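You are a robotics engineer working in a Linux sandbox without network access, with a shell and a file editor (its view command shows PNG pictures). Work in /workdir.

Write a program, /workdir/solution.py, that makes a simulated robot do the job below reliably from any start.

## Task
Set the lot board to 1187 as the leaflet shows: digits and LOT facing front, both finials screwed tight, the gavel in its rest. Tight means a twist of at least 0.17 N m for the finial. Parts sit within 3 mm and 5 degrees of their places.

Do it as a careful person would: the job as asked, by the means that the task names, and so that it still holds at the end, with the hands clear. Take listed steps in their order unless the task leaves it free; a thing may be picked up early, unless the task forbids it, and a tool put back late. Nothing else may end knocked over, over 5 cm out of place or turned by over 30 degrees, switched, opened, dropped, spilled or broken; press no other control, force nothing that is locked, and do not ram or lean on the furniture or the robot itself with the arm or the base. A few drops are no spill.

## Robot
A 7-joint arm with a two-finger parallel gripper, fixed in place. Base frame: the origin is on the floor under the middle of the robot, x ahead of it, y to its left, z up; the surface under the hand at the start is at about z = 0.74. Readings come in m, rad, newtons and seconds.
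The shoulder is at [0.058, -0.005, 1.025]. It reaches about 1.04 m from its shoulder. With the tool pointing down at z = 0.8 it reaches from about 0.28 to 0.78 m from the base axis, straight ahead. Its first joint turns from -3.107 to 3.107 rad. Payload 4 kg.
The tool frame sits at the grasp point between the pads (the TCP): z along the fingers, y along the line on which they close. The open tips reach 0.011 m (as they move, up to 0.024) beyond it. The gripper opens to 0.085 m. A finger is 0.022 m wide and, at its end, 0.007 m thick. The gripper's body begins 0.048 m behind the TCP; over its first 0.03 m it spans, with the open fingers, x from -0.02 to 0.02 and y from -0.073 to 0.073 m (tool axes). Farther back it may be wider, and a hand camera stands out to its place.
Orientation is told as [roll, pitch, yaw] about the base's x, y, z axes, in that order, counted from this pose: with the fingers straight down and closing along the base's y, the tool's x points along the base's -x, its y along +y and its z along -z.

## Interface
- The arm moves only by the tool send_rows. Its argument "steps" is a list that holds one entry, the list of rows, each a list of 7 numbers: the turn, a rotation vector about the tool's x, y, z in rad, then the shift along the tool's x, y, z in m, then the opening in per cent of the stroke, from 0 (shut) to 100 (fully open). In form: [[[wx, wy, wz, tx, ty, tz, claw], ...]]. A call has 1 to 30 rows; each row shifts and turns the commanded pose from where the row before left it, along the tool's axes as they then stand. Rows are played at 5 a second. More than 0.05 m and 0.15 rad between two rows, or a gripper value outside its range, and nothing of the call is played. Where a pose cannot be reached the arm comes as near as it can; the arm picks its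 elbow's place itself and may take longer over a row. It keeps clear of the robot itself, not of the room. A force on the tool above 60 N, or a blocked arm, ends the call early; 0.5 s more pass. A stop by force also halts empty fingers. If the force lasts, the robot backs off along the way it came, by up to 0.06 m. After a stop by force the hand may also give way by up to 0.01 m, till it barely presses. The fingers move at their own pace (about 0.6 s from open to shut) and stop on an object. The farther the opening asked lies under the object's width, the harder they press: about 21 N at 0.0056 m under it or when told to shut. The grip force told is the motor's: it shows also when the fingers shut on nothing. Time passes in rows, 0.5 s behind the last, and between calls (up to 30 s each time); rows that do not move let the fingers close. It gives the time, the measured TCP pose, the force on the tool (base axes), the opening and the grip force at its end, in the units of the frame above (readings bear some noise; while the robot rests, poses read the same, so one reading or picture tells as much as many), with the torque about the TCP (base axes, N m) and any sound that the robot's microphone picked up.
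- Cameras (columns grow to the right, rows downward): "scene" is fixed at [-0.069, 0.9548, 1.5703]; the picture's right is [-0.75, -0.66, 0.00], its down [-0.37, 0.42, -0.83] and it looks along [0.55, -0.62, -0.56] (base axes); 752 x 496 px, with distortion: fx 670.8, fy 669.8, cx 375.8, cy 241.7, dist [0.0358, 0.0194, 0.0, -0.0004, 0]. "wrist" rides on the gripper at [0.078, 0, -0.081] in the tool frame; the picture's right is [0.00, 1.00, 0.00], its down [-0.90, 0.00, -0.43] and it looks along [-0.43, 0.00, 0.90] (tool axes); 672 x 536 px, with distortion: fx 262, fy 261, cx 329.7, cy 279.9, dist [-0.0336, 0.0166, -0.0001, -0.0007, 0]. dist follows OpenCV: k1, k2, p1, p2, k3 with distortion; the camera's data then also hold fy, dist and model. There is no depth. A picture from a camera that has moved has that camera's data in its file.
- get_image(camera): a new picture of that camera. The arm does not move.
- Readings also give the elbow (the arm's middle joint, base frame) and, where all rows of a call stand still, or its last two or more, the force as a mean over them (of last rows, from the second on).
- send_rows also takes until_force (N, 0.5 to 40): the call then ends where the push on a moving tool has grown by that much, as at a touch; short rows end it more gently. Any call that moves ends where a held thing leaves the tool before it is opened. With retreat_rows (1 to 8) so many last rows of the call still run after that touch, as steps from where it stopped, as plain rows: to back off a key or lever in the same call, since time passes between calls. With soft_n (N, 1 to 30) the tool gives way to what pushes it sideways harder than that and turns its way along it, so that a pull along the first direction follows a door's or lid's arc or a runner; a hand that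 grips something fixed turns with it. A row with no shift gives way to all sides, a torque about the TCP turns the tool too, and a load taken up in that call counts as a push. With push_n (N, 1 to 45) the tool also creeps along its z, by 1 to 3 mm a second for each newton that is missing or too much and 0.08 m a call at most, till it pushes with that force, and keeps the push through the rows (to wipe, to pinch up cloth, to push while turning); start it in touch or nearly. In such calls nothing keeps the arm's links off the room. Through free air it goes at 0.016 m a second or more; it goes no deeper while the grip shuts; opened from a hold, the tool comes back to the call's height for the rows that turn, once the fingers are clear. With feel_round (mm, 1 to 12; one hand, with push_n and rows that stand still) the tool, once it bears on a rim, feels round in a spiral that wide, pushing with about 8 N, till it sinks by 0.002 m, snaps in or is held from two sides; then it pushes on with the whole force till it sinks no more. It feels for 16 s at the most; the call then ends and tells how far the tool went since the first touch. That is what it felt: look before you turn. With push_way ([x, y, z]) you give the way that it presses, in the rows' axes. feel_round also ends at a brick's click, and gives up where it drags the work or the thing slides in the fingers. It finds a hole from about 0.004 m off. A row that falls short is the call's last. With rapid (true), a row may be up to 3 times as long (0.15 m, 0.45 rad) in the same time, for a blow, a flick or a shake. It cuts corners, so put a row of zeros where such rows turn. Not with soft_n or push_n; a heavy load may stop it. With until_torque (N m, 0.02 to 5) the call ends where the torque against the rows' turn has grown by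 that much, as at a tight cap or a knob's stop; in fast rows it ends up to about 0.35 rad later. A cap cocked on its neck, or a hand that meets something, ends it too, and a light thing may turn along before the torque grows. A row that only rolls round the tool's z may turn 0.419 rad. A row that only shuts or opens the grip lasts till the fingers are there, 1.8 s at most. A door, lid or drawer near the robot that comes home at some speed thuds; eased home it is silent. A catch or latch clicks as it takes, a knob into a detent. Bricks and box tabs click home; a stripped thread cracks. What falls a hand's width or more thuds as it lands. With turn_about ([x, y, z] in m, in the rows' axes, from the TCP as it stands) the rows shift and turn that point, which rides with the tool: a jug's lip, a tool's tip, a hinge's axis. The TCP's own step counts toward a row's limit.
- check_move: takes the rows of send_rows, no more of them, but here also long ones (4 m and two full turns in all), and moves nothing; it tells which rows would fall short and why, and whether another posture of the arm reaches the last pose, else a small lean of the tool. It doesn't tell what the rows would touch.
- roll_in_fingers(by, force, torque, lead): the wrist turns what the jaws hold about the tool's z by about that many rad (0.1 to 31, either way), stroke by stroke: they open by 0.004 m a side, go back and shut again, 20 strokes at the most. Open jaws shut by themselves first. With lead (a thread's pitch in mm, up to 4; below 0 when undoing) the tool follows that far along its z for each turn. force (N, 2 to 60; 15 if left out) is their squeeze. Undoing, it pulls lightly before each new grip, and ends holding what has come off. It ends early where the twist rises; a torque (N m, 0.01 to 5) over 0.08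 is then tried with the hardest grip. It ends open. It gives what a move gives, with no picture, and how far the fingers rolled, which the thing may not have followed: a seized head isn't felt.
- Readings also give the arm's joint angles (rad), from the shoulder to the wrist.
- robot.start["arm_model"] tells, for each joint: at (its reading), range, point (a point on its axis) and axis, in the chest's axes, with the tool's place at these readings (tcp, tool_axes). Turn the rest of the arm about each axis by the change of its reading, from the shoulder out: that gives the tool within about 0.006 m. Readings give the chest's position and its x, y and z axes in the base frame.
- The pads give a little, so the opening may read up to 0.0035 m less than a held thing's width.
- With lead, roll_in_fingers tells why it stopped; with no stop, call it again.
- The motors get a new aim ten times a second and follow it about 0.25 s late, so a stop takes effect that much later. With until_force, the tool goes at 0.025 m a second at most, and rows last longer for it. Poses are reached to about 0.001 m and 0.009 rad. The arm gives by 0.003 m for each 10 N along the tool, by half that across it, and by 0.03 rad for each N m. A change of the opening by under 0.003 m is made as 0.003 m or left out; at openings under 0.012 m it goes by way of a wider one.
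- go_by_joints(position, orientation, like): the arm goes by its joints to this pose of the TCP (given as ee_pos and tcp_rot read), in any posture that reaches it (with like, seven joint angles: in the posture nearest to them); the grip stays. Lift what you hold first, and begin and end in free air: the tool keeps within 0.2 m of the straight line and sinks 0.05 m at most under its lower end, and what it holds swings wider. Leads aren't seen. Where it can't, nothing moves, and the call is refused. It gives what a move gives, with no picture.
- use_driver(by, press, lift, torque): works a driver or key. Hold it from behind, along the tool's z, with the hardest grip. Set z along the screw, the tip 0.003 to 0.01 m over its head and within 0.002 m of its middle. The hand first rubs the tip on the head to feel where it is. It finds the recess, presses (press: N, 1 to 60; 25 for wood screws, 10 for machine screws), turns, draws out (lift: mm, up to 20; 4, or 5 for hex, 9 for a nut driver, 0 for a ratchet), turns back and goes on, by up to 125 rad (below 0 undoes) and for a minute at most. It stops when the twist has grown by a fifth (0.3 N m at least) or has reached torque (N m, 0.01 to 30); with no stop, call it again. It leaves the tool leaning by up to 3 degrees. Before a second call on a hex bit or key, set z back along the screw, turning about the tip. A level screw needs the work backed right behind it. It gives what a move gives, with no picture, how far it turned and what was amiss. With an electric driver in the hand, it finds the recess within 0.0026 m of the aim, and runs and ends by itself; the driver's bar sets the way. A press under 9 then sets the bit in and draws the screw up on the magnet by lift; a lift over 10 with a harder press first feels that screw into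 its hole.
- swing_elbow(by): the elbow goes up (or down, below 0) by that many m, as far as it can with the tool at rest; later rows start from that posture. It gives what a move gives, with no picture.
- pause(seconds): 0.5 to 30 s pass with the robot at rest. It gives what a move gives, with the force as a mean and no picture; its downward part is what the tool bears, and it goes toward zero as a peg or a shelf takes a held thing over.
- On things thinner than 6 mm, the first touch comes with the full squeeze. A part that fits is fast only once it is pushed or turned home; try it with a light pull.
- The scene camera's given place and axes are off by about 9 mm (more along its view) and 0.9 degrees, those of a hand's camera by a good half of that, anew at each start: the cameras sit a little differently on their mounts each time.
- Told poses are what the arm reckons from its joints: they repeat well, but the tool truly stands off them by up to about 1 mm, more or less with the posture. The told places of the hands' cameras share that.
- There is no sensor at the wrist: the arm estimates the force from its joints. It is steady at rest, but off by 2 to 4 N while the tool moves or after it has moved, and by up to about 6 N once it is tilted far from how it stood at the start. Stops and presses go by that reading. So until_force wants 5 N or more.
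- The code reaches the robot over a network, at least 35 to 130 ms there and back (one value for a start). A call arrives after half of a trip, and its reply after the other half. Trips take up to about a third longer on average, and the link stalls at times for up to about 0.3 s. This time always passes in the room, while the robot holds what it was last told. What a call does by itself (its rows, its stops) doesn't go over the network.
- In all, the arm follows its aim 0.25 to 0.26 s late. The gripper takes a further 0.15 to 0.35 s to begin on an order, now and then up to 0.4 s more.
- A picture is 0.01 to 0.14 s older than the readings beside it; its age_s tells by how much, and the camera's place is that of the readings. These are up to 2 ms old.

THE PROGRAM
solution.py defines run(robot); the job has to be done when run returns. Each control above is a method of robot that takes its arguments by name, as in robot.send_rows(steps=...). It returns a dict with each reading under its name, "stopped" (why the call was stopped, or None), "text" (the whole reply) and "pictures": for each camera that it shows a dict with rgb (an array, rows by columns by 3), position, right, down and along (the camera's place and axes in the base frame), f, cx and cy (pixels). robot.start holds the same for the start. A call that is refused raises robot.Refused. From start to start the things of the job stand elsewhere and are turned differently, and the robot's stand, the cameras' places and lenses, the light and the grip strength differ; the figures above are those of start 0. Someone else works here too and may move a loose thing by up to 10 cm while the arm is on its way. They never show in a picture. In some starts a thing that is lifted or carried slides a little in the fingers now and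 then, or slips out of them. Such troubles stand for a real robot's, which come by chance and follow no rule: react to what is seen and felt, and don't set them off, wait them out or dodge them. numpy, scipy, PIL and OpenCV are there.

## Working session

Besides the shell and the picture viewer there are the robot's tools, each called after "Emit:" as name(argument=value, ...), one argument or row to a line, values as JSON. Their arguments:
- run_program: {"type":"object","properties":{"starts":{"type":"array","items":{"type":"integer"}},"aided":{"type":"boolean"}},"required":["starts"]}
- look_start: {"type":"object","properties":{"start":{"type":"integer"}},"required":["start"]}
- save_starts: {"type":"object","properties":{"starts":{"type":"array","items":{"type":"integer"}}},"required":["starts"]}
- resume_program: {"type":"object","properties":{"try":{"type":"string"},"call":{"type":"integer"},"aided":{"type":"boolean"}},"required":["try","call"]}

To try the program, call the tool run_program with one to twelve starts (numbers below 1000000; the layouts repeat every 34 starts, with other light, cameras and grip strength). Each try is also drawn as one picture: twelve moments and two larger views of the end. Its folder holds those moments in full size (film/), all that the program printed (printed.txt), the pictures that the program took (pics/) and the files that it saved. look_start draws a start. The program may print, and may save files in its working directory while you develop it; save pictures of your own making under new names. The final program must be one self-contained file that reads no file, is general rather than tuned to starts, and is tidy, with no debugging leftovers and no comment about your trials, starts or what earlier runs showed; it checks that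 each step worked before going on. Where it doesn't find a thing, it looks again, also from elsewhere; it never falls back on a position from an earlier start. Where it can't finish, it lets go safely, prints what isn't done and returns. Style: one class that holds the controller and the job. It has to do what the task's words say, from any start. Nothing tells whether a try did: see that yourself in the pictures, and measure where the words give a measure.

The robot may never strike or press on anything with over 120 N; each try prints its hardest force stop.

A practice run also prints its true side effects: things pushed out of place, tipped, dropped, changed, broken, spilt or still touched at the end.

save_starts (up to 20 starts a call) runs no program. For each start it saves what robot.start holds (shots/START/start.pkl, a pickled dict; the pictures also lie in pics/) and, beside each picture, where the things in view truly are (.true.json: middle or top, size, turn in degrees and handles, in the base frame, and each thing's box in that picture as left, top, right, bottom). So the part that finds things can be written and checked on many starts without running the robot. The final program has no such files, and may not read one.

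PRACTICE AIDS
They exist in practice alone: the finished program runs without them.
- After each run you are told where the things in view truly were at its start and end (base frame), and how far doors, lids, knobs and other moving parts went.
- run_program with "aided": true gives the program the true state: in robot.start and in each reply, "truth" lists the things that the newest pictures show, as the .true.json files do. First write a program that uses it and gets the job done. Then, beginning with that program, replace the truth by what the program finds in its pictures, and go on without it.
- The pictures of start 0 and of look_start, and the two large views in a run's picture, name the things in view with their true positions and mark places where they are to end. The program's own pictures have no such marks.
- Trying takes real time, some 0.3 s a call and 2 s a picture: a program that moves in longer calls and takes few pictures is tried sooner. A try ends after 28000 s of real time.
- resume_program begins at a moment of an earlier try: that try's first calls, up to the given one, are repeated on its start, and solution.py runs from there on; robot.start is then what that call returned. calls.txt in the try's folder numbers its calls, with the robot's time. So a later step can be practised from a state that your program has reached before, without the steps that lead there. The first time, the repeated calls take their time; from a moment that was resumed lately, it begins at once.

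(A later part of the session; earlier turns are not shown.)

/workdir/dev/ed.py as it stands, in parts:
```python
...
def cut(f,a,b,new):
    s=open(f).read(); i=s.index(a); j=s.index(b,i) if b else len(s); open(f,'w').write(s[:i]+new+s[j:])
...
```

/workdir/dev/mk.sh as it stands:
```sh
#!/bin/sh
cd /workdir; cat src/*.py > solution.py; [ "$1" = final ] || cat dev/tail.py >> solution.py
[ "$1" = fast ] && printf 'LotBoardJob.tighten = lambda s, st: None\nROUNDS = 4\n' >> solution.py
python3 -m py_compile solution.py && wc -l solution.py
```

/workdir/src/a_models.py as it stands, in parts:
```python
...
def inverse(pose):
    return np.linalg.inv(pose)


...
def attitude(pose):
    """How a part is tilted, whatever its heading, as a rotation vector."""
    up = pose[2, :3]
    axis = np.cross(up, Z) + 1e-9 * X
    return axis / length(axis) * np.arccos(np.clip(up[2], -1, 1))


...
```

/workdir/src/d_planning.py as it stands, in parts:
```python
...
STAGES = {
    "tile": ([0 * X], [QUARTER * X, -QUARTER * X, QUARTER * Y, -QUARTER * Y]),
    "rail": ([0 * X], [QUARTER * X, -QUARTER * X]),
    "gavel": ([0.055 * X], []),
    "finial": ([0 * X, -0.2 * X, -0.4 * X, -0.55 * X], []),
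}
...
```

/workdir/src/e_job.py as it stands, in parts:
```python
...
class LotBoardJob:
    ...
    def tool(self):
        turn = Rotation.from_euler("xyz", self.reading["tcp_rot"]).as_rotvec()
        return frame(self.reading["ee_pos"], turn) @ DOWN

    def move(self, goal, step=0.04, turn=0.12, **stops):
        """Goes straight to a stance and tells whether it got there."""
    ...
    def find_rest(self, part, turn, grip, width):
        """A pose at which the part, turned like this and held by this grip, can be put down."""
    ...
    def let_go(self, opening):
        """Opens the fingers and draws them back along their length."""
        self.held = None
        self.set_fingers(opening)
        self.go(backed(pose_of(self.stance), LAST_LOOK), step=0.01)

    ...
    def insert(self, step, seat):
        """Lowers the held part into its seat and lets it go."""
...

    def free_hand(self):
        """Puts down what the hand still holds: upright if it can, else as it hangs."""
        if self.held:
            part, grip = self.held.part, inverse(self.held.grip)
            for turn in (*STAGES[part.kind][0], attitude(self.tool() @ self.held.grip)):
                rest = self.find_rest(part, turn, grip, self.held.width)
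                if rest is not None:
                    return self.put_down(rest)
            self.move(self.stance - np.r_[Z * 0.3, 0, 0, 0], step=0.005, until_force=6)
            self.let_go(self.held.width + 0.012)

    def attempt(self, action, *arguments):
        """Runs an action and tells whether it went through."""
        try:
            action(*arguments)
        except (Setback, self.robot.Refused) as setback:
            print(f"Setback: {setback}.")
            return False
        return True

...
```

```bash
cd /workdir; cat src/a_models.py src/b_vision.py
```

```text
"""Sets the lot board to 1187: four tiles, the header rail, two finials and the gavel.

Parts are found with the hand camera, by fitting the outlines of simple solid models to
its pictures. A part's own frame has x to its back, y to its left and z up. Models are
written in millimetres, all else is in metres and radians.
"""
import functools
import itertools
from types import SimpleNamespace as Record

import cv2
import numpy as np
from scipy import ndimage
from scipy.spatial import ConvexHull
from scipy.spatial.transform import Rotation

NUMBER = "1187"
TABLE = 0.74
MM = 0.001
X, Y, Z = np.eye(3)
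RED, WHITE, BRASS, WOOD, DARK, HAND, NOTHING = range(7)


# Frames: 4 x 4 matrices.

def frame(place=(0, 0, 0), turn=(0, 0, 0)):
    pose = np.eye(4)
    pose[:3, :3] = Rotation.from_rotvec(turn).as_matrix()
    pose[:3, 3] = place
    return pose


def carry(pose, points):
    return np.asarray(points) @ pose[:3, :3].T + pose[:3, 3]


def inverse(pose):
    return np.linalg.inv(pose)


def turn_of(pose):
    return Rotation.from_matrix(pose[:3, :3]).as_rotvec()


def shifted(pose, by):
    return frame(by) @ pose


def length(vectors):
    return np.linalg.norm(vectors, axis=-1)


def direction(slope, bearing):
    """The unit vector that leans from the vertical by slope."""
    return np.array([np.sin(slope) * np.cos(bearing), np.sin(slope) * np.sin(bearing), np.cos(slope)])


def attitude(pose):
    """How a part is tilted, whatever its heading, as a rotation vector."""
    up = pose[2, :3]
    axis = np.cross(up, Z) + 1e-9 * X
    return axis / length(axis) * np.arccos(np.clip(up[2], -1, 1))


# Models: lists of convex solids.

def solid(points, tint, sharp=False):
    """The convex hull of points; the creases of a sharp one show in pictures."""
    points = np.asarray(points, float) * MM
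    hull = ConvexHull(points)
    planes, face = np.unique(hull.equations.round(7), axis=0, return_inverse=True)
    edges = [(*np.delete(corners, k), face[i], face[j])
             for i, corners in enumerate(hull.simplices)
             for k, j in enumerate(hull.neighbors[i]) if face[i] < face[j]]
    edges = np.array(edges)
    low, high = points.min(0), points.max(0)
    return Record(points=points[hull.vertices], planes=planes, ends=points[edges[:, :2]],
                  faces=edges[:, 2:], tint=tint, sharp=sharp,
                  middle=(low + high) / 2, half=(high - low) / 2)


def block(xs, ys, zs):
    return np.array(list(itertools.product(xs, ys, zs)), float)


def rounded(half_x, half_y, radius, z):
    """The outline of a rectangle with round corners, at one height."""
    arc = np.linspace(0, np.pi / 2, 4)
    return [(i * (half_x - radius + radius * np.cos(a)), j * (half_y - radius + radius * np.sin(a)), z)
            for i in (-1, 1) for j in (-1, 1) for a in arc]


def turned(profile, at=(0, 0, 0), axis=2):
    """The points of a body of revolution, from (height, radius) pairs."""
    angles = np.arange(16) * np.pi / 8
    points = [(r * np.cos(a), r * np.sin(a), h) for h, r in profile for a in angles]
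    return np.roll(points, axis - 2, axis=1) + at


ROW = 40
SLOTS = (78, 26, -26, -78)
STUDS = (122, -122)


def board_model():
    base = [rounded(68 - inset, 143 - inset, 4, z) for inset, z in ((0, 8), (0, 20.4), (0.5, 22.2), (1.8, 23.5), (3.6, 24))]
    parts = [solid(block((-69.8, 69.8), (-144.6, 144.6), (0, 7.8)), DARK), solid(np.vstack(base), RED),
             solid(block((-40.2, -15.8), (-73.8, -66.2), (24, 46)), BRASS)]
    for y in STUDS:
        parts += [solid(turned(profile, (ROW, y, 0)), tint) for profile, tint in (
            ([(24, 13), (30, 13)], RED), ([(30, 8), (50.5, 11.4), (90, 7.3)], RED),
            ([(86.3, 7.3), (89.3, 12), (95, 12)], RED), ([(95, 2.9), (135, 2.9), (136, 2)], BRASS))]
    for y in range(-104, 105, 52):
        sides = (y - (6.3 if y > -100 else 0.5), y + (6.3 if y < 100 else 0.5))
        parts.append(solid(block((ROW - 6, ROW + 6), (y - 1.2, y + 1.2), (24, 64)), BRASS))
        parts += [solid(np.vstack([block((ROW + 5.5 * i,), sides, (24, 60)),
                                   block((ROW + 8.6 * i,), sides, (24, 64))]), BRASS) for i in (-1, 1)]
    return parts


def leaflet_model():
    return [solid(np.vstack([block((0, 193), (-210, 210), (0,)), block((135,), (-210, 210), (265,))]), WHITE)]


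MODELS = {
    "board": board_model(),
    "leaflet": leaflet_model(),
    "holder": [solid(block((-25, 25), (-34, 34), (-43, -35)), WOOD),
               solid(block((-11, 11), (-32, 32), (-35, -21)), WOOD)],
    "tile": [solid(block((-5, 5), (-23, 23), (-35, 35)), WHITE, sharp=True)],
    "rail": [solid(rounded(13, 137, 3, -15) + rounded(13, 137, 3, 15), RED)],
    "finial": [solid(turned([(-7, 11.9), (5.7, 11.9), (9.5, 4.5)]), BRASS),
               solid(turned([(9, 4.5), (14.3, 8.6), (20.4, 7.2), (25, 1.5)]), BRASS)],
    "gavel": [solid(turned([(0, 15), (29.4 * end, 17.6), (33 * end, 14)], axis=0), WOOD) for end in (-1, 1)]
    + [solid(turned([(-15, 7.6), (-38, 5.5)], axis=1), WOOD),
       solid(turned([(-38, 5.5), (-180, 7.4), (-196.5, 6.8)], axis=1), WOOD)],
}


def fingertip(opening):
    """How far the fingertips reach beyond the TCP, in mm."""
    return np.sqrt(57 ** 2 - (opening / MM / 2 - 5) ** 2) - 32.8


@functools.cache
def hand_model(opening):
    """The gripper, its camera and the wrist in the tool frame; the first six are the fingers."""
    gap, tip = opening / MM / 2, fingertip(opening)
    parts = []
    for side in ((1, 1, 1), (1, -1, 1)):
        knuckle = block((-15, 15), (gap + 1, gap + 30), (tip - 46,))
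        parts += [block((-11, 11), (gap, gap + 7.5), (tip, tip - 38)) * side,
                  np.vstack([block((-9, 9), (gap + 7, gap + 13), (tip - 12,)), knuckle]) * side,
                  np.vstack([knuckle * (1.3, 1, 1), block((-20, 20), (4, 66 + gap / 6), (-62, -95))]) * side]
    parts += [block((-20, 20), (-25, 25), (-48, -95)), turned([(-90, 38), (-160, 40)]),
              block((-55, -30), (-17, 17), (-86, -125)), block((62, 100), (-16, 16), (-76, -125)),
              block((0, 75), (-45, 45), (-125, -170)), turned([(-160, 47), (-360, 50)])]
    return [solid(points, HAND) for points in parts]


def thing(kind, pose):
    return Record(kind=kind, solids=MODELS[kind], pose=pose, digit=None, clarity=0.0, seat=None)


def depth_in(solids, points):
    """How far points lie outside the solids at least; below zero inside."""
    return np.min([(points @ part.planes[:, :3].T + part.planes[:, 3]).max(-1) for part in solids], 0)


def resting(kind, turn, floor=0.0):
    """The pose of a part that is turned like this and bears on a floor above the table."""
    pose = frame(turn=turn)
    lowest = min(carry(pose, part.points)[:, 2].min() for part in MODELS[kind])
    return shifted(pose, Z * (TABLE + floor - lowest))


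GLYPHS = """
1           3           4           7           8
....+++.... ...+###+... ......+++.. .+++++++++. ...+###+...
...+###.... ..#######.. .....+##+.. .+#######+. ..###+###..
..##+##.... .+##...##+. ....+###+.. .......##.. ..##...##+.
..+..##.... .......##+. ....#++#+.. ......+#+.. .+##...##+.
.....##.... .......##.. ...+#.+#+.. ......##... ..##...##..
.....##.... ....++##... ...#+.+#+.. .....+#+... ...#####+..
.....##.... ....+###... ..##..+#+.. .....##.... ..+##+##+..
.....##.... ......+##+. .+#...+#+.. ....+#+.... .+##...##+.
.....##.... .......+#+. .##+++###+. ....##..... .+#+...+##.
.....##.... .+#+...+#+. .+++++###+. ....##..... .+##...+##.
..+++##++.. .+##+.+##+. ......+#+.. ...+##..... .+##+..##+.
..########. ..+#####+.. ......+#+.. ...+#+..... ..+#####+..
...+++..... ....+++.... .......+... ........... ....+++....
""".strip().split("\n")
DIGITS = {digit: np.array([["#+.".index(c) for c in row.split()[i]] for row in GLYPHS[1:]], np.float32)
          for i, digit in enumerate(GLYPHS[0].split())}


# Pictures.

def ramp(values, zero, one):
    return np.clip((values - zero) / (one - zero), 0, 1)


def project(view, points):
    """Pixels and depths of points given in the base frame."""
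    seen = carry(inverse(view.camera), points)
    depth = np.maximum(seen[..., 2:], 1e-3)
    return seen[..., :2] / depth * view.focus + view.centre, depth[..., 0]


def rays(view, pixels):
    """The directions through pixels, scaled to a depth of 1."""
    flat = (pixels - view.centre) / view.focus
    return np.concatenate([flat, np.ones_like(flat[..., :1])], -1) @ view.camera[:3, :3].T


def sample(image, pixels):
    """The image's values at an array of pixels that has two leading axes."""
    return cv2.remap(image, pixels.astype(np.float32), None, cv2.INTER_LINEAR,
                     borderMode=cv2.BORDER_REPLICATE)


def within(view, pixels, border):
    return ((pixels >= border) & (pixels < np.array(view.rgb.shape[1::-1]) - border)).all(-1)


def pixel_grid(view, step):
    rows, columns = view.rgb.shape[:2]
    return np.stack(np.meshgrid(np.arange(0., columns, step), np.arange(0., rows, step)), -1)


def cast(view, things, pixels):
    """What the models put at pixels: depth, tint, and the index of the thing."""
    ways = rays(view, pixels.reshape(-1, 2))
    depth, tint, owner = np.full(len(ways), np.inf), np.full(len(ways), NOTHING), np.full(len(ways), -1)
    square = (ways ** 2).sum(1)
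    for index, item in enumerate([*things, view.hand]):
        eye = carry(inverse(item.pose), view.camera[:3, 3])
        local = ways @ item.pose[:3, :3]
        for part in item.solids:
            offset = part.middle - eye
            near = np.flatnonzero(offset @ offset - (local @ offset) ** 2 / square < part.half @ part.half)
            if not len(near):
                continue
            slope = local[near] @ part.planes[:, :3].T + 1e-12
            cross = -(part.planes[:, :3] @ eye + part.planes[:, 3]) / slope
            enter = np.where(slope < 0, cross, 0).max(1)
            leave = np.where(slope > 0, cross, np.inf).min(1)
            hit = (enter < leave) & (enter < depth[near])
            depth[near[hit]], tint[near[hit]], owner[near[hit]] = enter[hit], part.tint, index
    return [values.reshape(pixels.shape[:-1]) for values in (depth, tint, owner)]


def tint_maps(view):
    """How well each pixel fits each tint, judged against the colour of the mat."""
    logs = np.log(cv2.GaussianBlur(view.rgb, (0, 0), 0.6) + 4)
    colour = np.stack([logs[..., 0] - logs[..., 1], logs[..., 1] - logs[..., 2], logs[..., 1]], -1)
    ways = rays(view, pixel_grid(view, 4))
    eye = view.camera[:3, 3]
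    spots = eye + ways * (TABLE - eye[2]) / np.minimum(ways[..., 2:], -1e-3)
    seen = colour[::4, ::4][(abs(spots[..., 0] - 0.6) < 0.33) & (abs(spots[..., 1]) < 0.52)]
    seen = seen[(seen[:, 0] < 0.36) & (seen[:, 1] > 0.1) & (seen[:, 2] > np.log(60))]
    mat = np.median(seen, 0) if len(seen) > 100 else (0.12, 0.3, 5)
    red, yellow, light = np.moveaxis(colour - mat, -1, 0).astype(np.float32)
    maps = {
        RED: ramp(red - 0.5 * np.maximum(yellow, 0), 0.1, 0.25) * ramp(yellow, 0.6, 0.35),
        WHITE: ramp(-yellow - red, 0.08, 0.2) * ramp(light, -1.1, -0.7),
        BRASS: ramp(yellow, 0.25, 0.5) * ramp(yellow - red, -0.05, 0.15),
        WOOD: ramp(yellow + 1.5 * red, 0.17, 0.35) * ramp(yellow - red, -0.15, 0),
        DARK: ramp(light, -0.7, -1.2),
    }
    return [(255 * maps[tint]).astype(np.uint8) for tint in sorted(maps)]


def make_view(picture, mount, fault, opening):
    """A picture freed of distortion, with its camera. mount is the camera's told place on
    the tool, fault the step from there to its true place."""
    lens = np.array([[picture["f"], 0, picture["cx"]], [0, picture["fy"], picture["cy"]], [0, 0, 1]])
    maps = cv2.initUndistortRectifyMap(lens, np.array(picture["dist"], float), None, lens,
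                                       picture["rgb"].shape[1::-1], cv2.CV_32FC1)
    told = camera_pose(picture)
    view = Record(rgb=cv2.remap(picture["rgb"].astype(np.float32), *maps, cv2.INTER_CUBIC,
                                borderMode=cv2.BORDER_REPLICATE).clip(0, 255),
                  focus=np.diag(lens)[:2], centre=lens[:2, 2], camera=told @ fault,
                  hand=Record(pose=told @ inverse(mount), solids=hand_model(round(opening, 3))[:7]))
    view.tints = tint_maps(view)
    return view


def camera_pose(picture):
    axes = np.array([picture["right"], picture["down"], picture["along"]]).T
    return frame(picture["position"], Rotation.from_matrix(axes).as_rotvec())


# Fitting outlines.

def outline(view, item, others):
    """Points on the edges of a thing that should show in a view, with their outward
    normals in the picture and the tint inside them (NOTHING at a crease)."""
    eye = carry(inverse(item.pose), view.camera[:3, 3])
    found = []
    for part in item.solids:
        facing = (part.planes[:, :3] @ eye + part.planes[:, 3] > 0)[part.faces].sum(1)
        chosen = (facing == 1) | ((facing == 2) & part.sharp)
        ends, crease = part.ends[chosen], facing[chosen] == 2
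        pixels, depth = project(view, carry(item.pose, ends))
        run = pixels[:, 1] - pixels[:, 0]
        spans = np.where(depth.min(1) > 0.01, length(run), 0).clip(0, 900)
        count = np.round(np.minimum(spans / 2.5, 2.5 * np.sqrt(spans)) + 0.2).astype(int)
        edge = np.repeat(np.arange(len(ends)), count)
        share = (np.arange(len(edge)) - (np.cumsum(count) - count)[edge] + 0.5) / count[edge]
        normal = run[edge, ::-1] * (1, -1) / length(run[edge])[:, None]
        inner = project(view, carry(item.pose, part.points.mean(0)))[0]
        normal *= np.sign(((pixels[edge, 0] - inner) * normal).sum(1) + 1e-9)[:, None]
        points = ends[edge, 0] + share[:, None] * (ends[edge, 1] - ends[edge, 0])
        found.append((points, normal, np.full(len(edge), part.tint), crease[edge]))
    points, normal, tint, crease = map(np.concatenate, zip(*found))
    pixels, depth = project(view, carry(item.pose, points))
    beside = pixels[:, None] + normal[:, None] * np.array([-0.7, 1.5, 3])[:, None]
    depths, tints, owner = cast(view, [item, *others], beside)
    shows = (owner[:, 0] == 0) & (tints[:, 0] == tint) & (depths[:, 0] > depth - 0.012)
    contrast = (tints[:, 1] != tint) & (depths[:, 1] > depth - 0.008) | crease
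    keep = shows & contrast & (tints[:, 1:] != HAND).all(1) & within(view, pixels, 8)
    return points[keep], normal[keep], np.where(crease, NOTHING, tint)[keep]


def find_edges(view, pixels, normal, tint, reach):
    """For each outline point the offset along its normal to the likeliest edge, and how
    clear that edge is, from 0 to 1."""
    steps = np.arange(-reach - 3, reach + 3.1, 0.5)
    line = pixels[:, None] + normal[:, None] * steps[:, None]
    along = (normal[:, ::-1] * (1, -1))[:, None]
    colours = sum(sample(view.rgb, line + k * along) for k in (-1, 0, 1)) / 3
    slope = length(colours[:, 2:] - colours[:, :-2])[:, 4:-4]
    fits = np.zeros(line.shape[:2])
    for kind in set(tint) - {NOTHING}:
        fits[tint == kind] = sample(view.tints[kind], line[tint == kind]) / 255
    drop = (fits[:, :-12] + fits[:, 2:-10] - fits[:, 10:-2] - fits[:, 12:]) / 2
    drop[tint == NOTHING] = 0.3
    before, peak, after = slope[:, :-2], slope[:, 1:-1], slope[:, 2:]
    clear = (peak >= before) * (peak > after) * peak ** 2 / (peak ** 2 + 100) * ramp(drop, -0.25, 0.6)
    best = (clear * peak ** 0.3 * np.exp(-0.7 * (steps[6:-6] / reach) ** 2)).argmax(1)
    before, peak, after, clear = (a[np.arange(len(best)), best] for a in (before, peak, after, clear))
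    return steps[6:-6][best] + 0.25 * (after - before) / np.maximum(2 * peak - before - after, 1e-6), clear


def fit(item, views, others, slack, reach=8, axes=np.eye(3), camera_slack=None):
    """Moves a thing till its outline lies on the edges in the views. slack tells how far it
    may plausibly shift along and turn about the axes. With camera_slack the camera's place on
    the tool is fitted too; that correction is returned."""
    slack = np.concatenate([slack, np.full(6, 1e-9) if camera_slack is None else camera_slack])
    start, cameras, twist = item.pose, [view.camera for view in views], np.zeros(12)
    for span in [reach] * 2 + [r for r in (12, 8, 5, 3) if r < reach] + [2, 2]:
        marks = []
        for view in views:
            points, normal, tint = outline(view, item, others)
            if len(points):
                pixels = project(view, carry(item.pose, points))[0]
                offset, clear = find_edges(view, pixels, normal, tint, span)
                marks.append((view, points, normal, (pixels * normal).sum(1) + offset, clear))
        for tolerance in np.array([1, 0.6, 0.35, 0.2]) * span:
            matrix, vector = np.diag(slack ** -2.), -twist / slack ** 2
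            for view, points, normal, target, clear in marks:
                world = carry(item.pose, points)
                seen = carry(inverse(view.camera), world)
                miss = (project(view, world)[0] * normal).sum(1) - target
                pull = normal * view.focus / seen[:, 2:]
                pull = np.column_stack([pull, -(pull * seen[:, :2]).sum(1) / seen[:, 2]])
                force = pull @ view.camera[:3, :3].T
                rows = np.hstack([force @ axes, np.cross(world - item.pose[:3, 3], force) @ axes,
                                  -pull, -np.cross(seen, pull)])
                weight = clear / (1 + (miss / tolerance) ** 2) ** 2 / (1 + 0.5 * tolerance ** 2)
                matrix += rows.T @ (rows * weight[:, None])
                vector -= rows.T @ (miss * weight)
            twist += slack * np.linalg.solve(matrix * np.outer(slack, slack), vector * slack)
            item.pose = (frame(start[:3, 3] + axes @ twist[:3], axes @ twist[3:6])
                         @ shifted(start, -start[:3, 3]))
            if camera_slack is not None:
                for view, camera in zip(views, cameras):
                    view.camera = camera @ frame(twist[6:9], twist[9:])
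    return frame(twist[6:9], twist[9:])


def belief(item, views, others):
    """How well the views bear out a thing's colour and all sides of its outline, from 0 to 1."""
    sides, inside = [[], [], [], []], [np.zeros(2)]
    for view in views:
        points, normal, tint = outline(view, item, others)
        if len(points):
            pixels = project(view, carry(item.pose, points))[0]
            offset, clear = find_edges(view, pixels, normal, tint, 2)
            side = np.round(np.arctan2(normal[:, 1], normal[:, 0]) / np.pi * 2).astype(int) % 4
            for k, marks in enumerate(sides):
                marks.extend((clear * ramp(abs(offset), 2.2, 1.2))[side == k])
            spots = np.stack(np.meshgrid(*np.linspace(pixels.min(0), pixels.max(0), 16).T), -1)
            _, tints, owner = cast(view, [item, *others], spots)
            inside += [sample(view.tints[kind], spots)[(owner == 0) & (tints == kind)] / 255
                       for kind in set(tint) - {NOTHING}]
    shares = [np.mean(marks) + 0.02 for marks in sides if len(marks) >= 4]
    if len(shares) < 2:
        return 0.0
    return np.exp(np.log(shares).mean()) * ramp(np.concatenate(inside).mean(), 0.05, 0.5)
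```

```bash
cd /workdir; cat src/c_search.py; cat dev/lab.py dev/ed.py; pkill -f "top -b" ; ps aux | head -20
```

```text
# Searching for things.

QUARTER = np.pi / 2
ON_TABLE = np.array([0.01, 0.01, 1e-5, 1e-5, 1e-5, 0.3])
ANY_WAY = np.array([0.005, 0.005, 0.004, 0.15, 0.15, 0.2])
FLIPS = [frame(turn=np.pi * axis) for axis in (0 * X, Z, X, Y)]
TABLE_TOP = np.array([(0.2, -0.6), (1.03, 0.66)])
CELL = 0.002
CELLS = np.stack(np.meshgrid(np.arange(0.24, 0.93, CELL), np.arange(-0.53, 0.64, CELL)), -1)

# For each kind: how many there are, their tint, and the ways in which they rest. Each way has
# a pose, two heights (mm) that cut through the part, and the number of headings to try.
STOCK = {
    "board": (1, RED, [(resting("board", 0 * X), (12, 22), 72)]),
    "leaflet": (1, WHITE, [(resting("leaflet", 0 * X), (2, 8), 36)]),
    "tile": (6, WHITE, [(resting("tile", 0 * X, 0.008), (68, 75), 36),
                        (resting("tile", 0 * X), (60, 67), 36),
                        (resting("tile", QUARTER * X), (36, 43), 36),
                        (resting("tile", QUARTER * Y), (3, 9), 24),
                        (resting("tile", QUARTER * Y, 0.024), (27, 33), 24)]),
    "rail": (1, RED, [(resting("rail", 0 * X), (12, 28), 90), (resting("rail", QUARTER * Y), (10, 24), 90)]),
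    "gavel": (1, WOOD, [(resting("gavel", 0.055 * X), (11, 15), 90)]),
    "finial": (2, BRASS, [(resting("finial", 0 * X), (6, 12), 1),
                          (resting("finial", QUARTER * X), (10, 14), 12),
                          (resting("finial", 0 * X, 0.024), (30, 36), 1),
                          (resting("finial", QUARTER * X, 0.024), (34, 38), 12)]),
}


def at_height(flat, height):
    return np.dstack([flat, np.full(flat.shape[:2], height)])


def tint_charter(views, things, tint):
    """A function that charts how far the views agree that there is this tint at some cells and
    a height. What the known things hide or explain doesn't count."""
    layers = []
    for view in views:
        pixels = pixel_grid(view, 4)
        depth, tints, _ = cast(view, things, pixels)
        tops = np.where(tints == NOTHING, 0, view.camera[2, 3] + depth * rays(view, pixels)[..., 2])
        tops = cv2.dilate(np.where(tints == tint, 2, tops).astype(np.float32), np.ones((3, 3)))
        layers.append((view, tops, cv2.morphologyEx(view.tints[tint], cv2.MORPH_CLOSE, np.ones((5, 5)))))

    def chart(cells, height):
        total, count = 0, 0.5
        for view, tops, filled in layers:
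            pixels = project(view, at_height(cells, height))[0]
            weight = (sample(tops, pixels / 4) < height + 0.004) & within(view, pixels, 2)
            total, count = total + weight * sample(filled, pixels).astype(np.float32) / 255, count + weight
        return ((total / count) ** 2).astype(np.float32)

    return chart


def stencil(kind, pose, heights):
    """A filter that answers to the cross-section of a thing that stands at this pose."""
    span = max(length(part.points).max() for part in MODELS[kind]) + 0.015
    steps = np.arange(-round(span / CELL), round(span / CELL) + 1) * CELL
    flat = np.stack(np.meshgrid(steps, steps), -1)
    cuts = [carry(inverse(pose), at_height(flat, height)) for height in heights]
    outside = np.max([depth_in(MODELS[kind], cut) for cut in cuts], 0)
    inner, ring = outside < 0, (outside > 0.003) & (outside < 0.011)
    if kind == "leaflet":
        inner, ring = inner & (cuts[0][..., 0] < 0.025), ring & (cuts[0][..., 0] < 0.015)
    return (inner / inner.sum() - 1.5 * ring / ring.sum()).astype(np.float32)


def resting_guesses(kind, chart):
    """Poses at which a thing of this kind might rest in one of its usual ways, each with a score."""
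    count, _, rests = STOCK[kind]
    for pose, heights, headings in rests:
        heights = TABLE + np.array(heights) * MM
        section = np.min([chart(CELLS, height) for height in heights], 0)
        kernel = stencil(kind, pose, heights)
        best, heading = np.zeros_like(section), np.zeros_like(section)
        for angle in np.arange(headings) * 2 * np.pi / headings:
            spin = cv2.getRotationMatrix2D((len(kernel) // 2,) * 2, -np.degrees(angle), 1)
            score = cv2.filter2D(section, -1, cv2.warpAffine(kernel, spin, kernel.shape), borderType=cv2.BORDER_REPLICATE)
            extent = carry(frame(turn=Z * angle) @ pose, part_skin(kind))[:, :2]
            score *= ((CELLS + extent.min(0) > TABLE_TOP[0]) & (CELLS + extent.max(0) < TABLE_TOP[1])).all(-1)
            heading[score > best] = angle
            best = np.maximum(best, score)
        for _ in range(count + 2):
            peak = np.unravel_index(best.argmax(), best.shape)
            if best[peak] < 0.1:
                break
            yield best[peak], frame((*CELLS[peak], 0), Z * heading[peak]) @ pose
            best[length(CELLS - CELLS[peak]) < 0.025] = 0


def tumbled_guesses(kind, chart):
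    """Poses, however turned, at which a fallen part would fill a lump of its tint."""
    random, step = np.random.default_rng(0), 2 * CELL
    corner = np.array([*CELLS[0, 0], TABLE - step / 2])
    volume = np.dstack([chart(CELLS[::2, ::2], corner[2] + k * step) for k in range(40)]).swapaxes(0, 1)
    lumps = ndimage.uniform_filter(volume, 3) - ndimage.uniform_filter(volume, 17, mode="nearest")
    volume[..., 0] = -0.2
    low, high = bounds(kind)
    cloud = random.uniform(low - 0.01, high + 0.01, (4000, 3))
    outside = depth_in(MODELS[kind], cloud)
    inner, shell = cloud[outside < -0.001][:80], cloud[abs(outside - 0.007) < 0.002][:80]
    levers = np.sqrt(inner.var(0).sum() - inner.var(0))

    def filling(turns, places, points):
        cells = (turns.as_matrix() @ points.T + (places - corner)[..., None]) / step
        return ndimage.map_coordinates(volume, cells.swapaxes(0, 1), order=1, mode="nearest")

    for _ in range(5):
        peak = np.array(np.unravel_index(lumps.argmax(), lumps.shape))
        lumps[tuple(slice(max(k - 7, 0), k + 8) for k in peak)] = 0
        turns = Rotation.random(4000, random_state=random)
        places = corner + peak * step - turns.apply(random.choice(inner, len(turns)))
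        for spread in np.geomspace(0.005, 0.0005, 16):
            scores = filling(turns, places, inner).mean(1) - 0.5 * filling(turns, places, shell).clip(0).mean(1)
            parents = np.argsort(-scores)[:60].repeat(10)
            noise = random.normal(0, spread, (2, len(parents), 3)) * (np.arange(len(parents)) % 10 > 0)[:, None]
            turns, places = turns[parents] * Rotation.from_rotvec(noise[0] / levers), places[parents] + noise[1]
        if scores.max() > 0.15:
            for sunk in (0, 0.008, 0.016):
                yield scores.max(), frame(places[0] - Z * sunk, turns[0].as_rotvec())


def best_fit(kind, poses, views, others, slack, reach, axes=np.eye(3)):
    """Fits a thing from each of the poses; gives the best belief and its pose."""
    results = []
    for pose in poses:
        trial = thing(kind, pose)
        fit(trial, views, others, slack, reach, axes)
        results.append((belief(trial, views, others), trial.pose))
    return max(results, key=lambda result: result[0])


def overlaps(item, other):
    middles = carry(inverse(other.pose) @ item.pose, [part.middle for part in item.solids])
    return (depth_in(other.solids, middles).min() < -0.003
            or item.kind == other.kind and length(item.pose[:3, 3] - other.pose[:3, 3]) < 0.022)


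def holder_under(kind, pose):
    """The piece of holder that goes with a tile at this pose, as a list."""
    return [thing("holder", pose)] * int(kind == "tile" and abs(pose[2, 3] - TABLE - 0.043) < 0.002)


def search(kind, views, things, hints=()):
    """The things of a kind that the views show and that are not yet among the known ones.
    hints are poses that are worth a try."""
    count, tint, _ = STOCK[kind]
    found = []
    for tumbled in (False, True)[:1 + (kind in GRASPS)]:
        known = things + found
        missing = count - sum(item.kind == kind for item in known)
        if missing <= 0:
            break
        chart, ranked = tint_charter(views, known, tint), []
        guesses = tumbled_guesses(kind, chart) if tumbled else resting_guesses(kind, chart)
        for score, pose in [*guesses, *((0, hint) for hint in hints)]:
            poses = [pose, pose @ FLIPS[1]] if kind == "board" else [pose]
            trust, pose = best_fit(kind, poses, views, known + holder_under(kind, pose),
                                   ANY_WAY if tumbled else ON_TABLE, 8)
            ranked.append((trust + 0.3 * score, thing(kind, pose)))
        for trust, item in sorted(ranked, key=lambda entry: -entry[0]):
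            if trust > 0.45 and missing > 0 and not any(overlaps(item, other) for other in things + found):
                found += [item, *holder_under(kind, item.pose)]
                missing -= 1
    return found


def face_pixels(view, item, others, pose, x, ys, zs):
    """A grid on the front face of a thing at this pose: its pixels, which of them show, and
    how squarely and closely the view sees it."""
    y, z = np.meshgrid(ys, zs)
    pixels = project(view, carry(pose, np.dstack([np.full(y.shape, x), y, z]) * MM))[0]
    eye = carry(inverse(pose), view.camera[:3, 3]) - X * x * MM
    shows = within(view, pixels, 2) & (cast(view, [item, *others], pixels)[2] == 0)
    return pixels, shows, max(-eye[0], 0) / length(eye) ** 3 * (shows.mean() > 0.5)


def read_tile(tile, views, others):
    """Names a tile by its digit, and turns its frame so that the digit is upright in front."""
    readings = []
    for flip in FLIPS:
        scores, total = dict.fromkeys(DIGITS, 0.0), 1.0
        for view in views:
            pixels, shows, weight = face_pixels(view, tile, others, tile.pose @ flip, -5,
                                                15 - 3 * np.arange(11), 19.5 - 3 * np.arange(13))
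            if weight > 0:
                seen = cv2.GaussianBlur(sample(view.rgb, pixels).mean(-1), (0, 0), 0.5)[shows]
                seen, total = seen - seen.mean(), total + weight
                for digit, glyph in DIGITS.items():
                    glyph = cv2.GaussianBlur(glyph, (0, 0), 0.6)[shows]
                    glyph = glyph - glyph.mean()
                    scores[digit] += weight * seen @ glyph / length(glyph) / np.hypot(length(seen), 60)
        upright = (tile.pose @ flip)[2, 2]
        readings += [(score / total + 0.05 * upright, digit, flip) for digit, score in scores.items()]
    tile.clarity, digit, flip = max(readings, key=lambda reading: reading[0])
    tile.digit = digit if tile.clarity > 0.45 else None
    if tile.digit:
        tile.pose = tile.pose @ flip


def read_rail(rail, views, others):
    """Turns the rail's frame so that the brass plate is in front."""
    shares = []
    for flip in FLIPS[:2]:
        brass, total = 0.5, 1.0
        for view in views:
            pixels, shows, weight = face_pixels(view, rail, others, rail.pose @ flip, -13,
                                                np.linspace(-46, 46, 24), np.linspace(-8, 8, 5))
            if weight > 0:
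                brass += weight * (1 - sample(view.tints[RED], pixels)[shows].mean() / 255)
                total += weight
        shares.append(brass / total)
    rail.clarity = abs(shares[0] - shares[1])
    rail.pose = rail.pose @ FLIPS[np.argmax(shares)]
import sys,pickle,glob,time,json; import numpy as np, cv2
import types
def build(files):
    return ''.join(open('/workdir/src/'+f).read() for f in files)
import os
S=types.ModuleType('S'); exec(compile(build(sorted(f for f in os.listdir('/workdir/src') if f.endswith('.py'))),'core','exec'),S.__dict__)
globals().update({k:v for k,v in S.__dict__.items() if not k.startswith('__')})
np.set_printoptions(precision=2,suppress=True,linewidth=170)
R0=np.diag([-1.,1,-1])
def toolpose(r):
    T=np.eye(4); T[:3,:3]=Rotation.from_euler('xyz',r['tcp_rot']).as_matrix()@R0; T[:3,3]=r['ee_pos']; return T
def mount_of(s):
    r=pickle.load(open(f'/workdir/shots/{s%34}/start.pkl','rb')); return inverse(toolpose(r))@camera_pose(r['pictures']['wrist'])
MOUNT=frame((.077,0,-.081),np.radians([-19.99,-19.99,88.37]))
def lv(f,fault=np.eye(4),w=None):
    r=pickle.load(open(f,'rb'))
    if w is None: w=r.get('reading',r).get('gripper_width',0.085)
    v=make_view(r['pictures']['wrist'],MOUNT,fault,w); v.truth=r.get('truth'); return v
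def overlay(v,items,others=(),k=2,box=None,gam=0.7,hand=False,pad=15):
    P=[]
    for it in items:
        pts,n,t=outline(v,it,[o for o in [*items,*others] if o is not it])
        if len(pts):
            px=project(v,carry(it.pose,pts))[0]; off,cl=find_edges(v,px,n,t,2); P+=[(p,c*(abs(o)<1.2)) for p,c,o in zip(px,cl,off)]
    if box=='auto':
        a=np.array([p for p,c in P]) if P else np.array([[300,250.]]); box=(*np.maximum(a.min(0)-pad,0).astype(int),*np.minimum(a.max(0)+pad,(672,536)).astype(int))
    x0,y0,x1,y1=box or (0,0,672,536)
    if k>50: k=max(1,min(14,k/max(x1-x0,y1-y0)))
    im=cv2.resize((255*(v.rgb[y0:y1,x0:x1,::-1]/255)**gam).astype(np.uint8),None,fx=k,fy=k,interpolation=cv2.INTER_CUBIC)
    f=lambda p:tuple(np.round((p-(x0,y0)+0.5)*k-0.5).astype(int).tolist())
    for p,c in P: cv2.circle(im,f(p),1,(0,255,0) if c>0.3 else (255,0,255),-1)
    if hand:
        for s in v.hand.solids:
            for e in s.ends:
                q,d=project(v,carry(v.hand.pose,e))
                if d.min()>0.01: cv2.line(im,f(q[0]),f(q[1]),(255,255,0),1)
    return im
def sheet(ims,n,f='/tmp/v/a.jpg'):
    h=max(i.shape[0] for i in ims);w=max(i.shape[1] for i in ims)
    ims=[np.pad(i,((0,h-i.shape[0]+3),(0,w-i.shape[1]+3),(0,0))) for i in ims]
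    while len(ims)%n: ims.append(ims[0]*0)
    cv2.imwrite(f,np.vstack([np.hstack(ims[i:i+n]) for i in range(0,len(ims),n)]),[1,90])
def six(T): return np.r_[T[:3,3]*1000,np.degrees(turn_of(T))]
LAY=pickle.load(open('/workdir/dev/layouts.pkl','rb'))
def tr(s,name): return [t for t in LAY[s%34] if name in t['name']]
FLAT=np.array([.02,.02,1e-5,1e-5,1e-5,.2]); CAM=np.array([.004]*3+[.008]*3)
def shapefit(make,par,jobs,sig=None,cam=True,spans=(4,3,2,2),verbose=True):
    """make(par)->list of (points_mm,tint); jobs: list of dict(item,views,others,slack). Camera fault per job."""
    from scipy.optimize import least_squares
    keys=list(par); x0=np.array([par[k] for k in keys],float); x=x0.copy(); sig=np.array([(sig or {}).get(k,3.) for k in keys])
    for span in spans:
        parts=make(dict(zip(keys,x))); solids=[solid(p,t) for p,t in parts]; M=[]
        for ji,j in enumerate(jobs):
            it=j['item']; it.solids=solids
            for v in j['views']:
                pts,n,t=outline(v,it,j.get('others',[]))
                if not len(pts): continue
                px=project(v,carry(it.pose,pts))[0]; off,cl=find_edges(v,px,n,t,span); q=px+n*off[:,None]
                own=np.argmin([abs((pts@s.planes[:,:3].T+s.planes[:,3]).max(1))+(t!=s.tint) for s in solids],0)
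                for k in set(own):
                    m=(own==k)&(cl>0.2)
                    if m.any(): M.append((ji,v,k,q[m],np.sqrt(cl[m])))
        nj=len(jobs); per=12 if cam else 6
        def res(y):
            P=[np.asarray(p,float)*MM for p,t in make(dict(zip(keys,y)))]; o=[]; e=y[len(keys):].reshape(nj,per)
            T=[frame(j['item'].pose[:3,3]+a[:3]*MM,a[3:6]*.01)@shifted(j['item'].pose,-j['item'].pose[:3,3]) for j,a in zip(jobs,e)]
            C=[frame(a[6:9]*MM,a[9:]*.01) if cam else np.eye(4) for a in e]; cache={}
            for ji,v,k,q,w in M:
                if (ji,id(v)) not in cache: cache[ji,id(v)]=inverse(v.camera@C[ji])@T[ji]
                s=carry(cache[ji,id(v)],P[k]); px=s[:,:2]/np.maximum(s[:,2:],.005)*v.focus+v.centre
                eq=ConvexHull(px).equations; o.append((q@eq[:,:2].T+eq[:,2]).max(1)*w)
            return np.concatenate(o),T,C
        y=np.r_[x,np.zeros(nj*per)]; S_=np.r_[sig,np.concatenate([np.r_[j['slack'][:3]/MM,j['slack'][3:]*100,[5]*3+[1]*3][:per] for j in jobs])]; y0=np.r_[x0,np.zeros(nj*per)]
        r=res(y)[0]; J=np.array([(res(y+0.02*d)[0]-r)/0.02 for d in np.eye(len(y))]).T; dy=0*y
        for tol in (span*.6,span*.4,span*.25,span*.2,span*.2):
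            w=1/(1+((r+J@dy)/tol)**2)**2; dy=np.linalg.solve(J.T@(J*w[:,None])+np.diag(S_**-2.),-J.T@(r*w)-(y-y0)/S_**2)
        y+=dy; x=y[:len(keys)]; r,T,C=res(y)
        for j,t,c in zip(jobs,T,C):
            j['item'].pose=t; j['fault']=j.get('fault',np.eye(4))@c
            for v in j['views']: v.camera=v.camera@c
        if verbose: print(span,len(r),np.median(abs(r)).round(3))
    sd=np.sqrt(np.diag(np.linalg.inv(J.T@(J*w[:,None])+np.diag(S_**-2.))))
    print(', '.join(f'{k} {a:.2f}±{b:.2f}' for k,a,b in zip(keys,x,sd)))
    solids=[solid(p,t) for p,t in make(dict(zip(keys,x)))]
    for j in jobs: j['item'].solids=solids
    return dict(zip(keys,x))

KIND={'lot board':'board','header rail':'rail','finial':'finial','gavel':'gavel','tile holder':'holder','leaflet':'leaflet'}
def from_truth(t):
    n=t['name']; k='tile' if n.startswith('number') else KIND.get(n)
    if not k: return None
    T=frame(t['centre'],(0,0,np.radians(t['yaw']+90)))
    if k in('board','holder'): T[2,3]=TABLE
    if k=='leaflet': T[2,3]=TABLE; T=T@frame((-.0965,0,0))
    if k=='gavel': T=T@frame((0,.0905,0.004),(0.04,0,0))
    if k=='finial': T=T@frame(turn=(np.radians(t['tilt']),0,0))@frame((0,0,-.009))
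    a=thing(k,T); a.name=n; return a
def scene(T): return [x for x in map(from_truth,T) if x]
def replies(run):
    f=open(f'/workdir/runs/{run}/replies.pkl','rb'); R=[('start',pickle.load(f))]
    while True:
        try: R.append(pickle.load(f))
        except EOFError: return R
def fault_of(run):
    import re
    l=[l for l in open(f'/workdir/runs/{run}/log.txt') if l.startswith('calibrated')]
    if not l: return np.eye(4)
    a=np.array(re.findall(r'\[(.*?)\]',l[0])[0].split(),float); return frame(a[:3]*MM,np.radians(a[3:]))
def rview(R,n,fault=np.eye(4)):
    d=R[n][1]; p=dict(d['pictures']['wrist']); p['rgb']=cv2.imdecode(p['rgb'],1)
    w=next(r[1]['gripper_width'] for r in R[n::-1] if isinstance(r[1],dict) and 'gripper_width' in r[1])
    v=make_view(p,MOUNT,fault,w); v.truth=d.get('truth'); v.n=n; return v
def rviews(R,a,b,fault=np.eye(4)): return [rview(R,n,fault) for n in range(a,min(b+1,len(R))) if R[n][0]=='get_image']
def tintim(v): return np.dstack([v.tints[WHITE],np.maximum(v.tints[BRASS],v.tints[WOOD]//2),v.tints[RED]])
def sub(f,a,b,c=1):
    s=open(f).read(); assert s.count(a)>=1,(f,a); open(f,'w').write(s.replace(a,b,c))
def cut(f,a,b,new):
    s=open(f).read(); i=s.index(a); j=s.index(b,i) if b else len(s); open(f,'w').write(s[:i]+new+s[j:])
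A,B,C,D,J=['/workdir/src/'+f for f in('a_models.py','b_vision.py','c_search.py','d_planning.py','e_job.py')]
USER       PID %CPU %MEM    VSZ   RSS TTY      STAT START   TIME COMMAND
root         1  0.4  0.3  65308 13340 ?        S<Ll 08:22   0:43 /process_api --firecracker-init --addr 0.0.0.0:2024 --max-ws-buffer-size 32768 --block-local-connections --log-vsock-port 5002 --control-vsock-port 5001 --listen-vsock-port 2024 --tcp-readiness-only --auth-required
root         2  0.0  0.0      0     0 ?        S    08:22   0:00 [kthreadd]
root         3  0.0  0.0      0     0 ?        S    08:22   0:00 [pool_workqueue_release]
root         4  0.0  0.0      0     0 ?        I<   08:22   0:00 [kworker/R-rcu_gp]
root         5  0.0  0.0      0     0 ?        I<   08:22   0:00 [kworker/R-sync_wq]
root         6  0.0  0.0      0     0 ?        I<   08:22   0:00 [kworker/R-kvfree_rcu_reclaim]
root         7  0.0  0.0      0     0 ?        I<   08:22   0:00 [kworker/R-slub_flushwq]
root         8  0.0  0.0      0     0 ?        I<   08:22   0:00 [kworker/R-netns]
root        10  0.0  0.0      0     0 ?        I<   08:22   0:00 [kworker/0:0H-kblockd]
root        13  0.0  0.0      0     0 ?        I<   08:22   0:00 [kworker/R-mm_percpu_wq]
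root        14  0.0  0.0      0     0 ?        S    08:22   0:00 [ksoftirqd/0]
root        15  0.0  0.0      0     0 ?        I    08:22   0:01 [rcu_preempt]
root        16  0.0  0.0      0     0 ?        S    08:22   0:00 [rcu_exp_par_gp_kthread_worker/0]
root        17  0.0  0.0      0     0 ?        S    08:22   0:00 [rcu_exp_gp_kthread_worker]
root        18  0.0  0.0      0     0 ?        S    08:22   0:00 [migration/0]
root        19  0.0  0.0      0     0 ?        I<   08:22   0:00 [kworker/R-vmap_drain]
root        20  0.0  0.0      0     0 ?        I<   08:22   0:00 [kworker/R-vmap_drain_helpers]
root        21  0.0  0.0      0     0 ?        S    08:22   0:00 [cpuhp/0]
root        22  0.0  0.0      0     0 ?        S    08:22   0:00 [cpuhp/1]
```

```bash
cd /workdir; cat > /tmp/e.py <<'EOF'
import sys; sys.path.insert(0,'/workdir/dev')
from ed import *
cut(J,'    def free_hand(self):','    def attempt(self','''    def free_hand(self):
        """Puts down what the hand still holds: upright if it can, else as it hangs, and if there
        is no way to a free place, on what is right under it."""
        if self.held:
            part, grip = self.held.part, inverse(self.held.grip)
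            for turn in (*STAGES[part.kind][0], attitude(self.tool() @ self.held.grip)):
                rest = self.find_rest(part, turn, grip, self.held.width)
                if rest is not None and (self.attempt(self.put_down, rest) or not self.held):
                    return
            self.move(self.stance - np.r_[Z * 0.4, 0, 0, 0], step=0.005, until_force=6)
            self.let_go(self.held.width + 0.012)

''')
EOF
python3 /tmp/e.py; dev/mk.sh fast; ls runs | tail -20
```

```text
1426 solution.py
005_start8
006_start8
007_start14
007_start20
007_start24
007_start27
007_start3
007_start32
007_start33
007_start6
008_start3
008_start8
009_start3
009_start8
010_start0
010_start1
010_start10
010_start21
010_start22
010_start4
```

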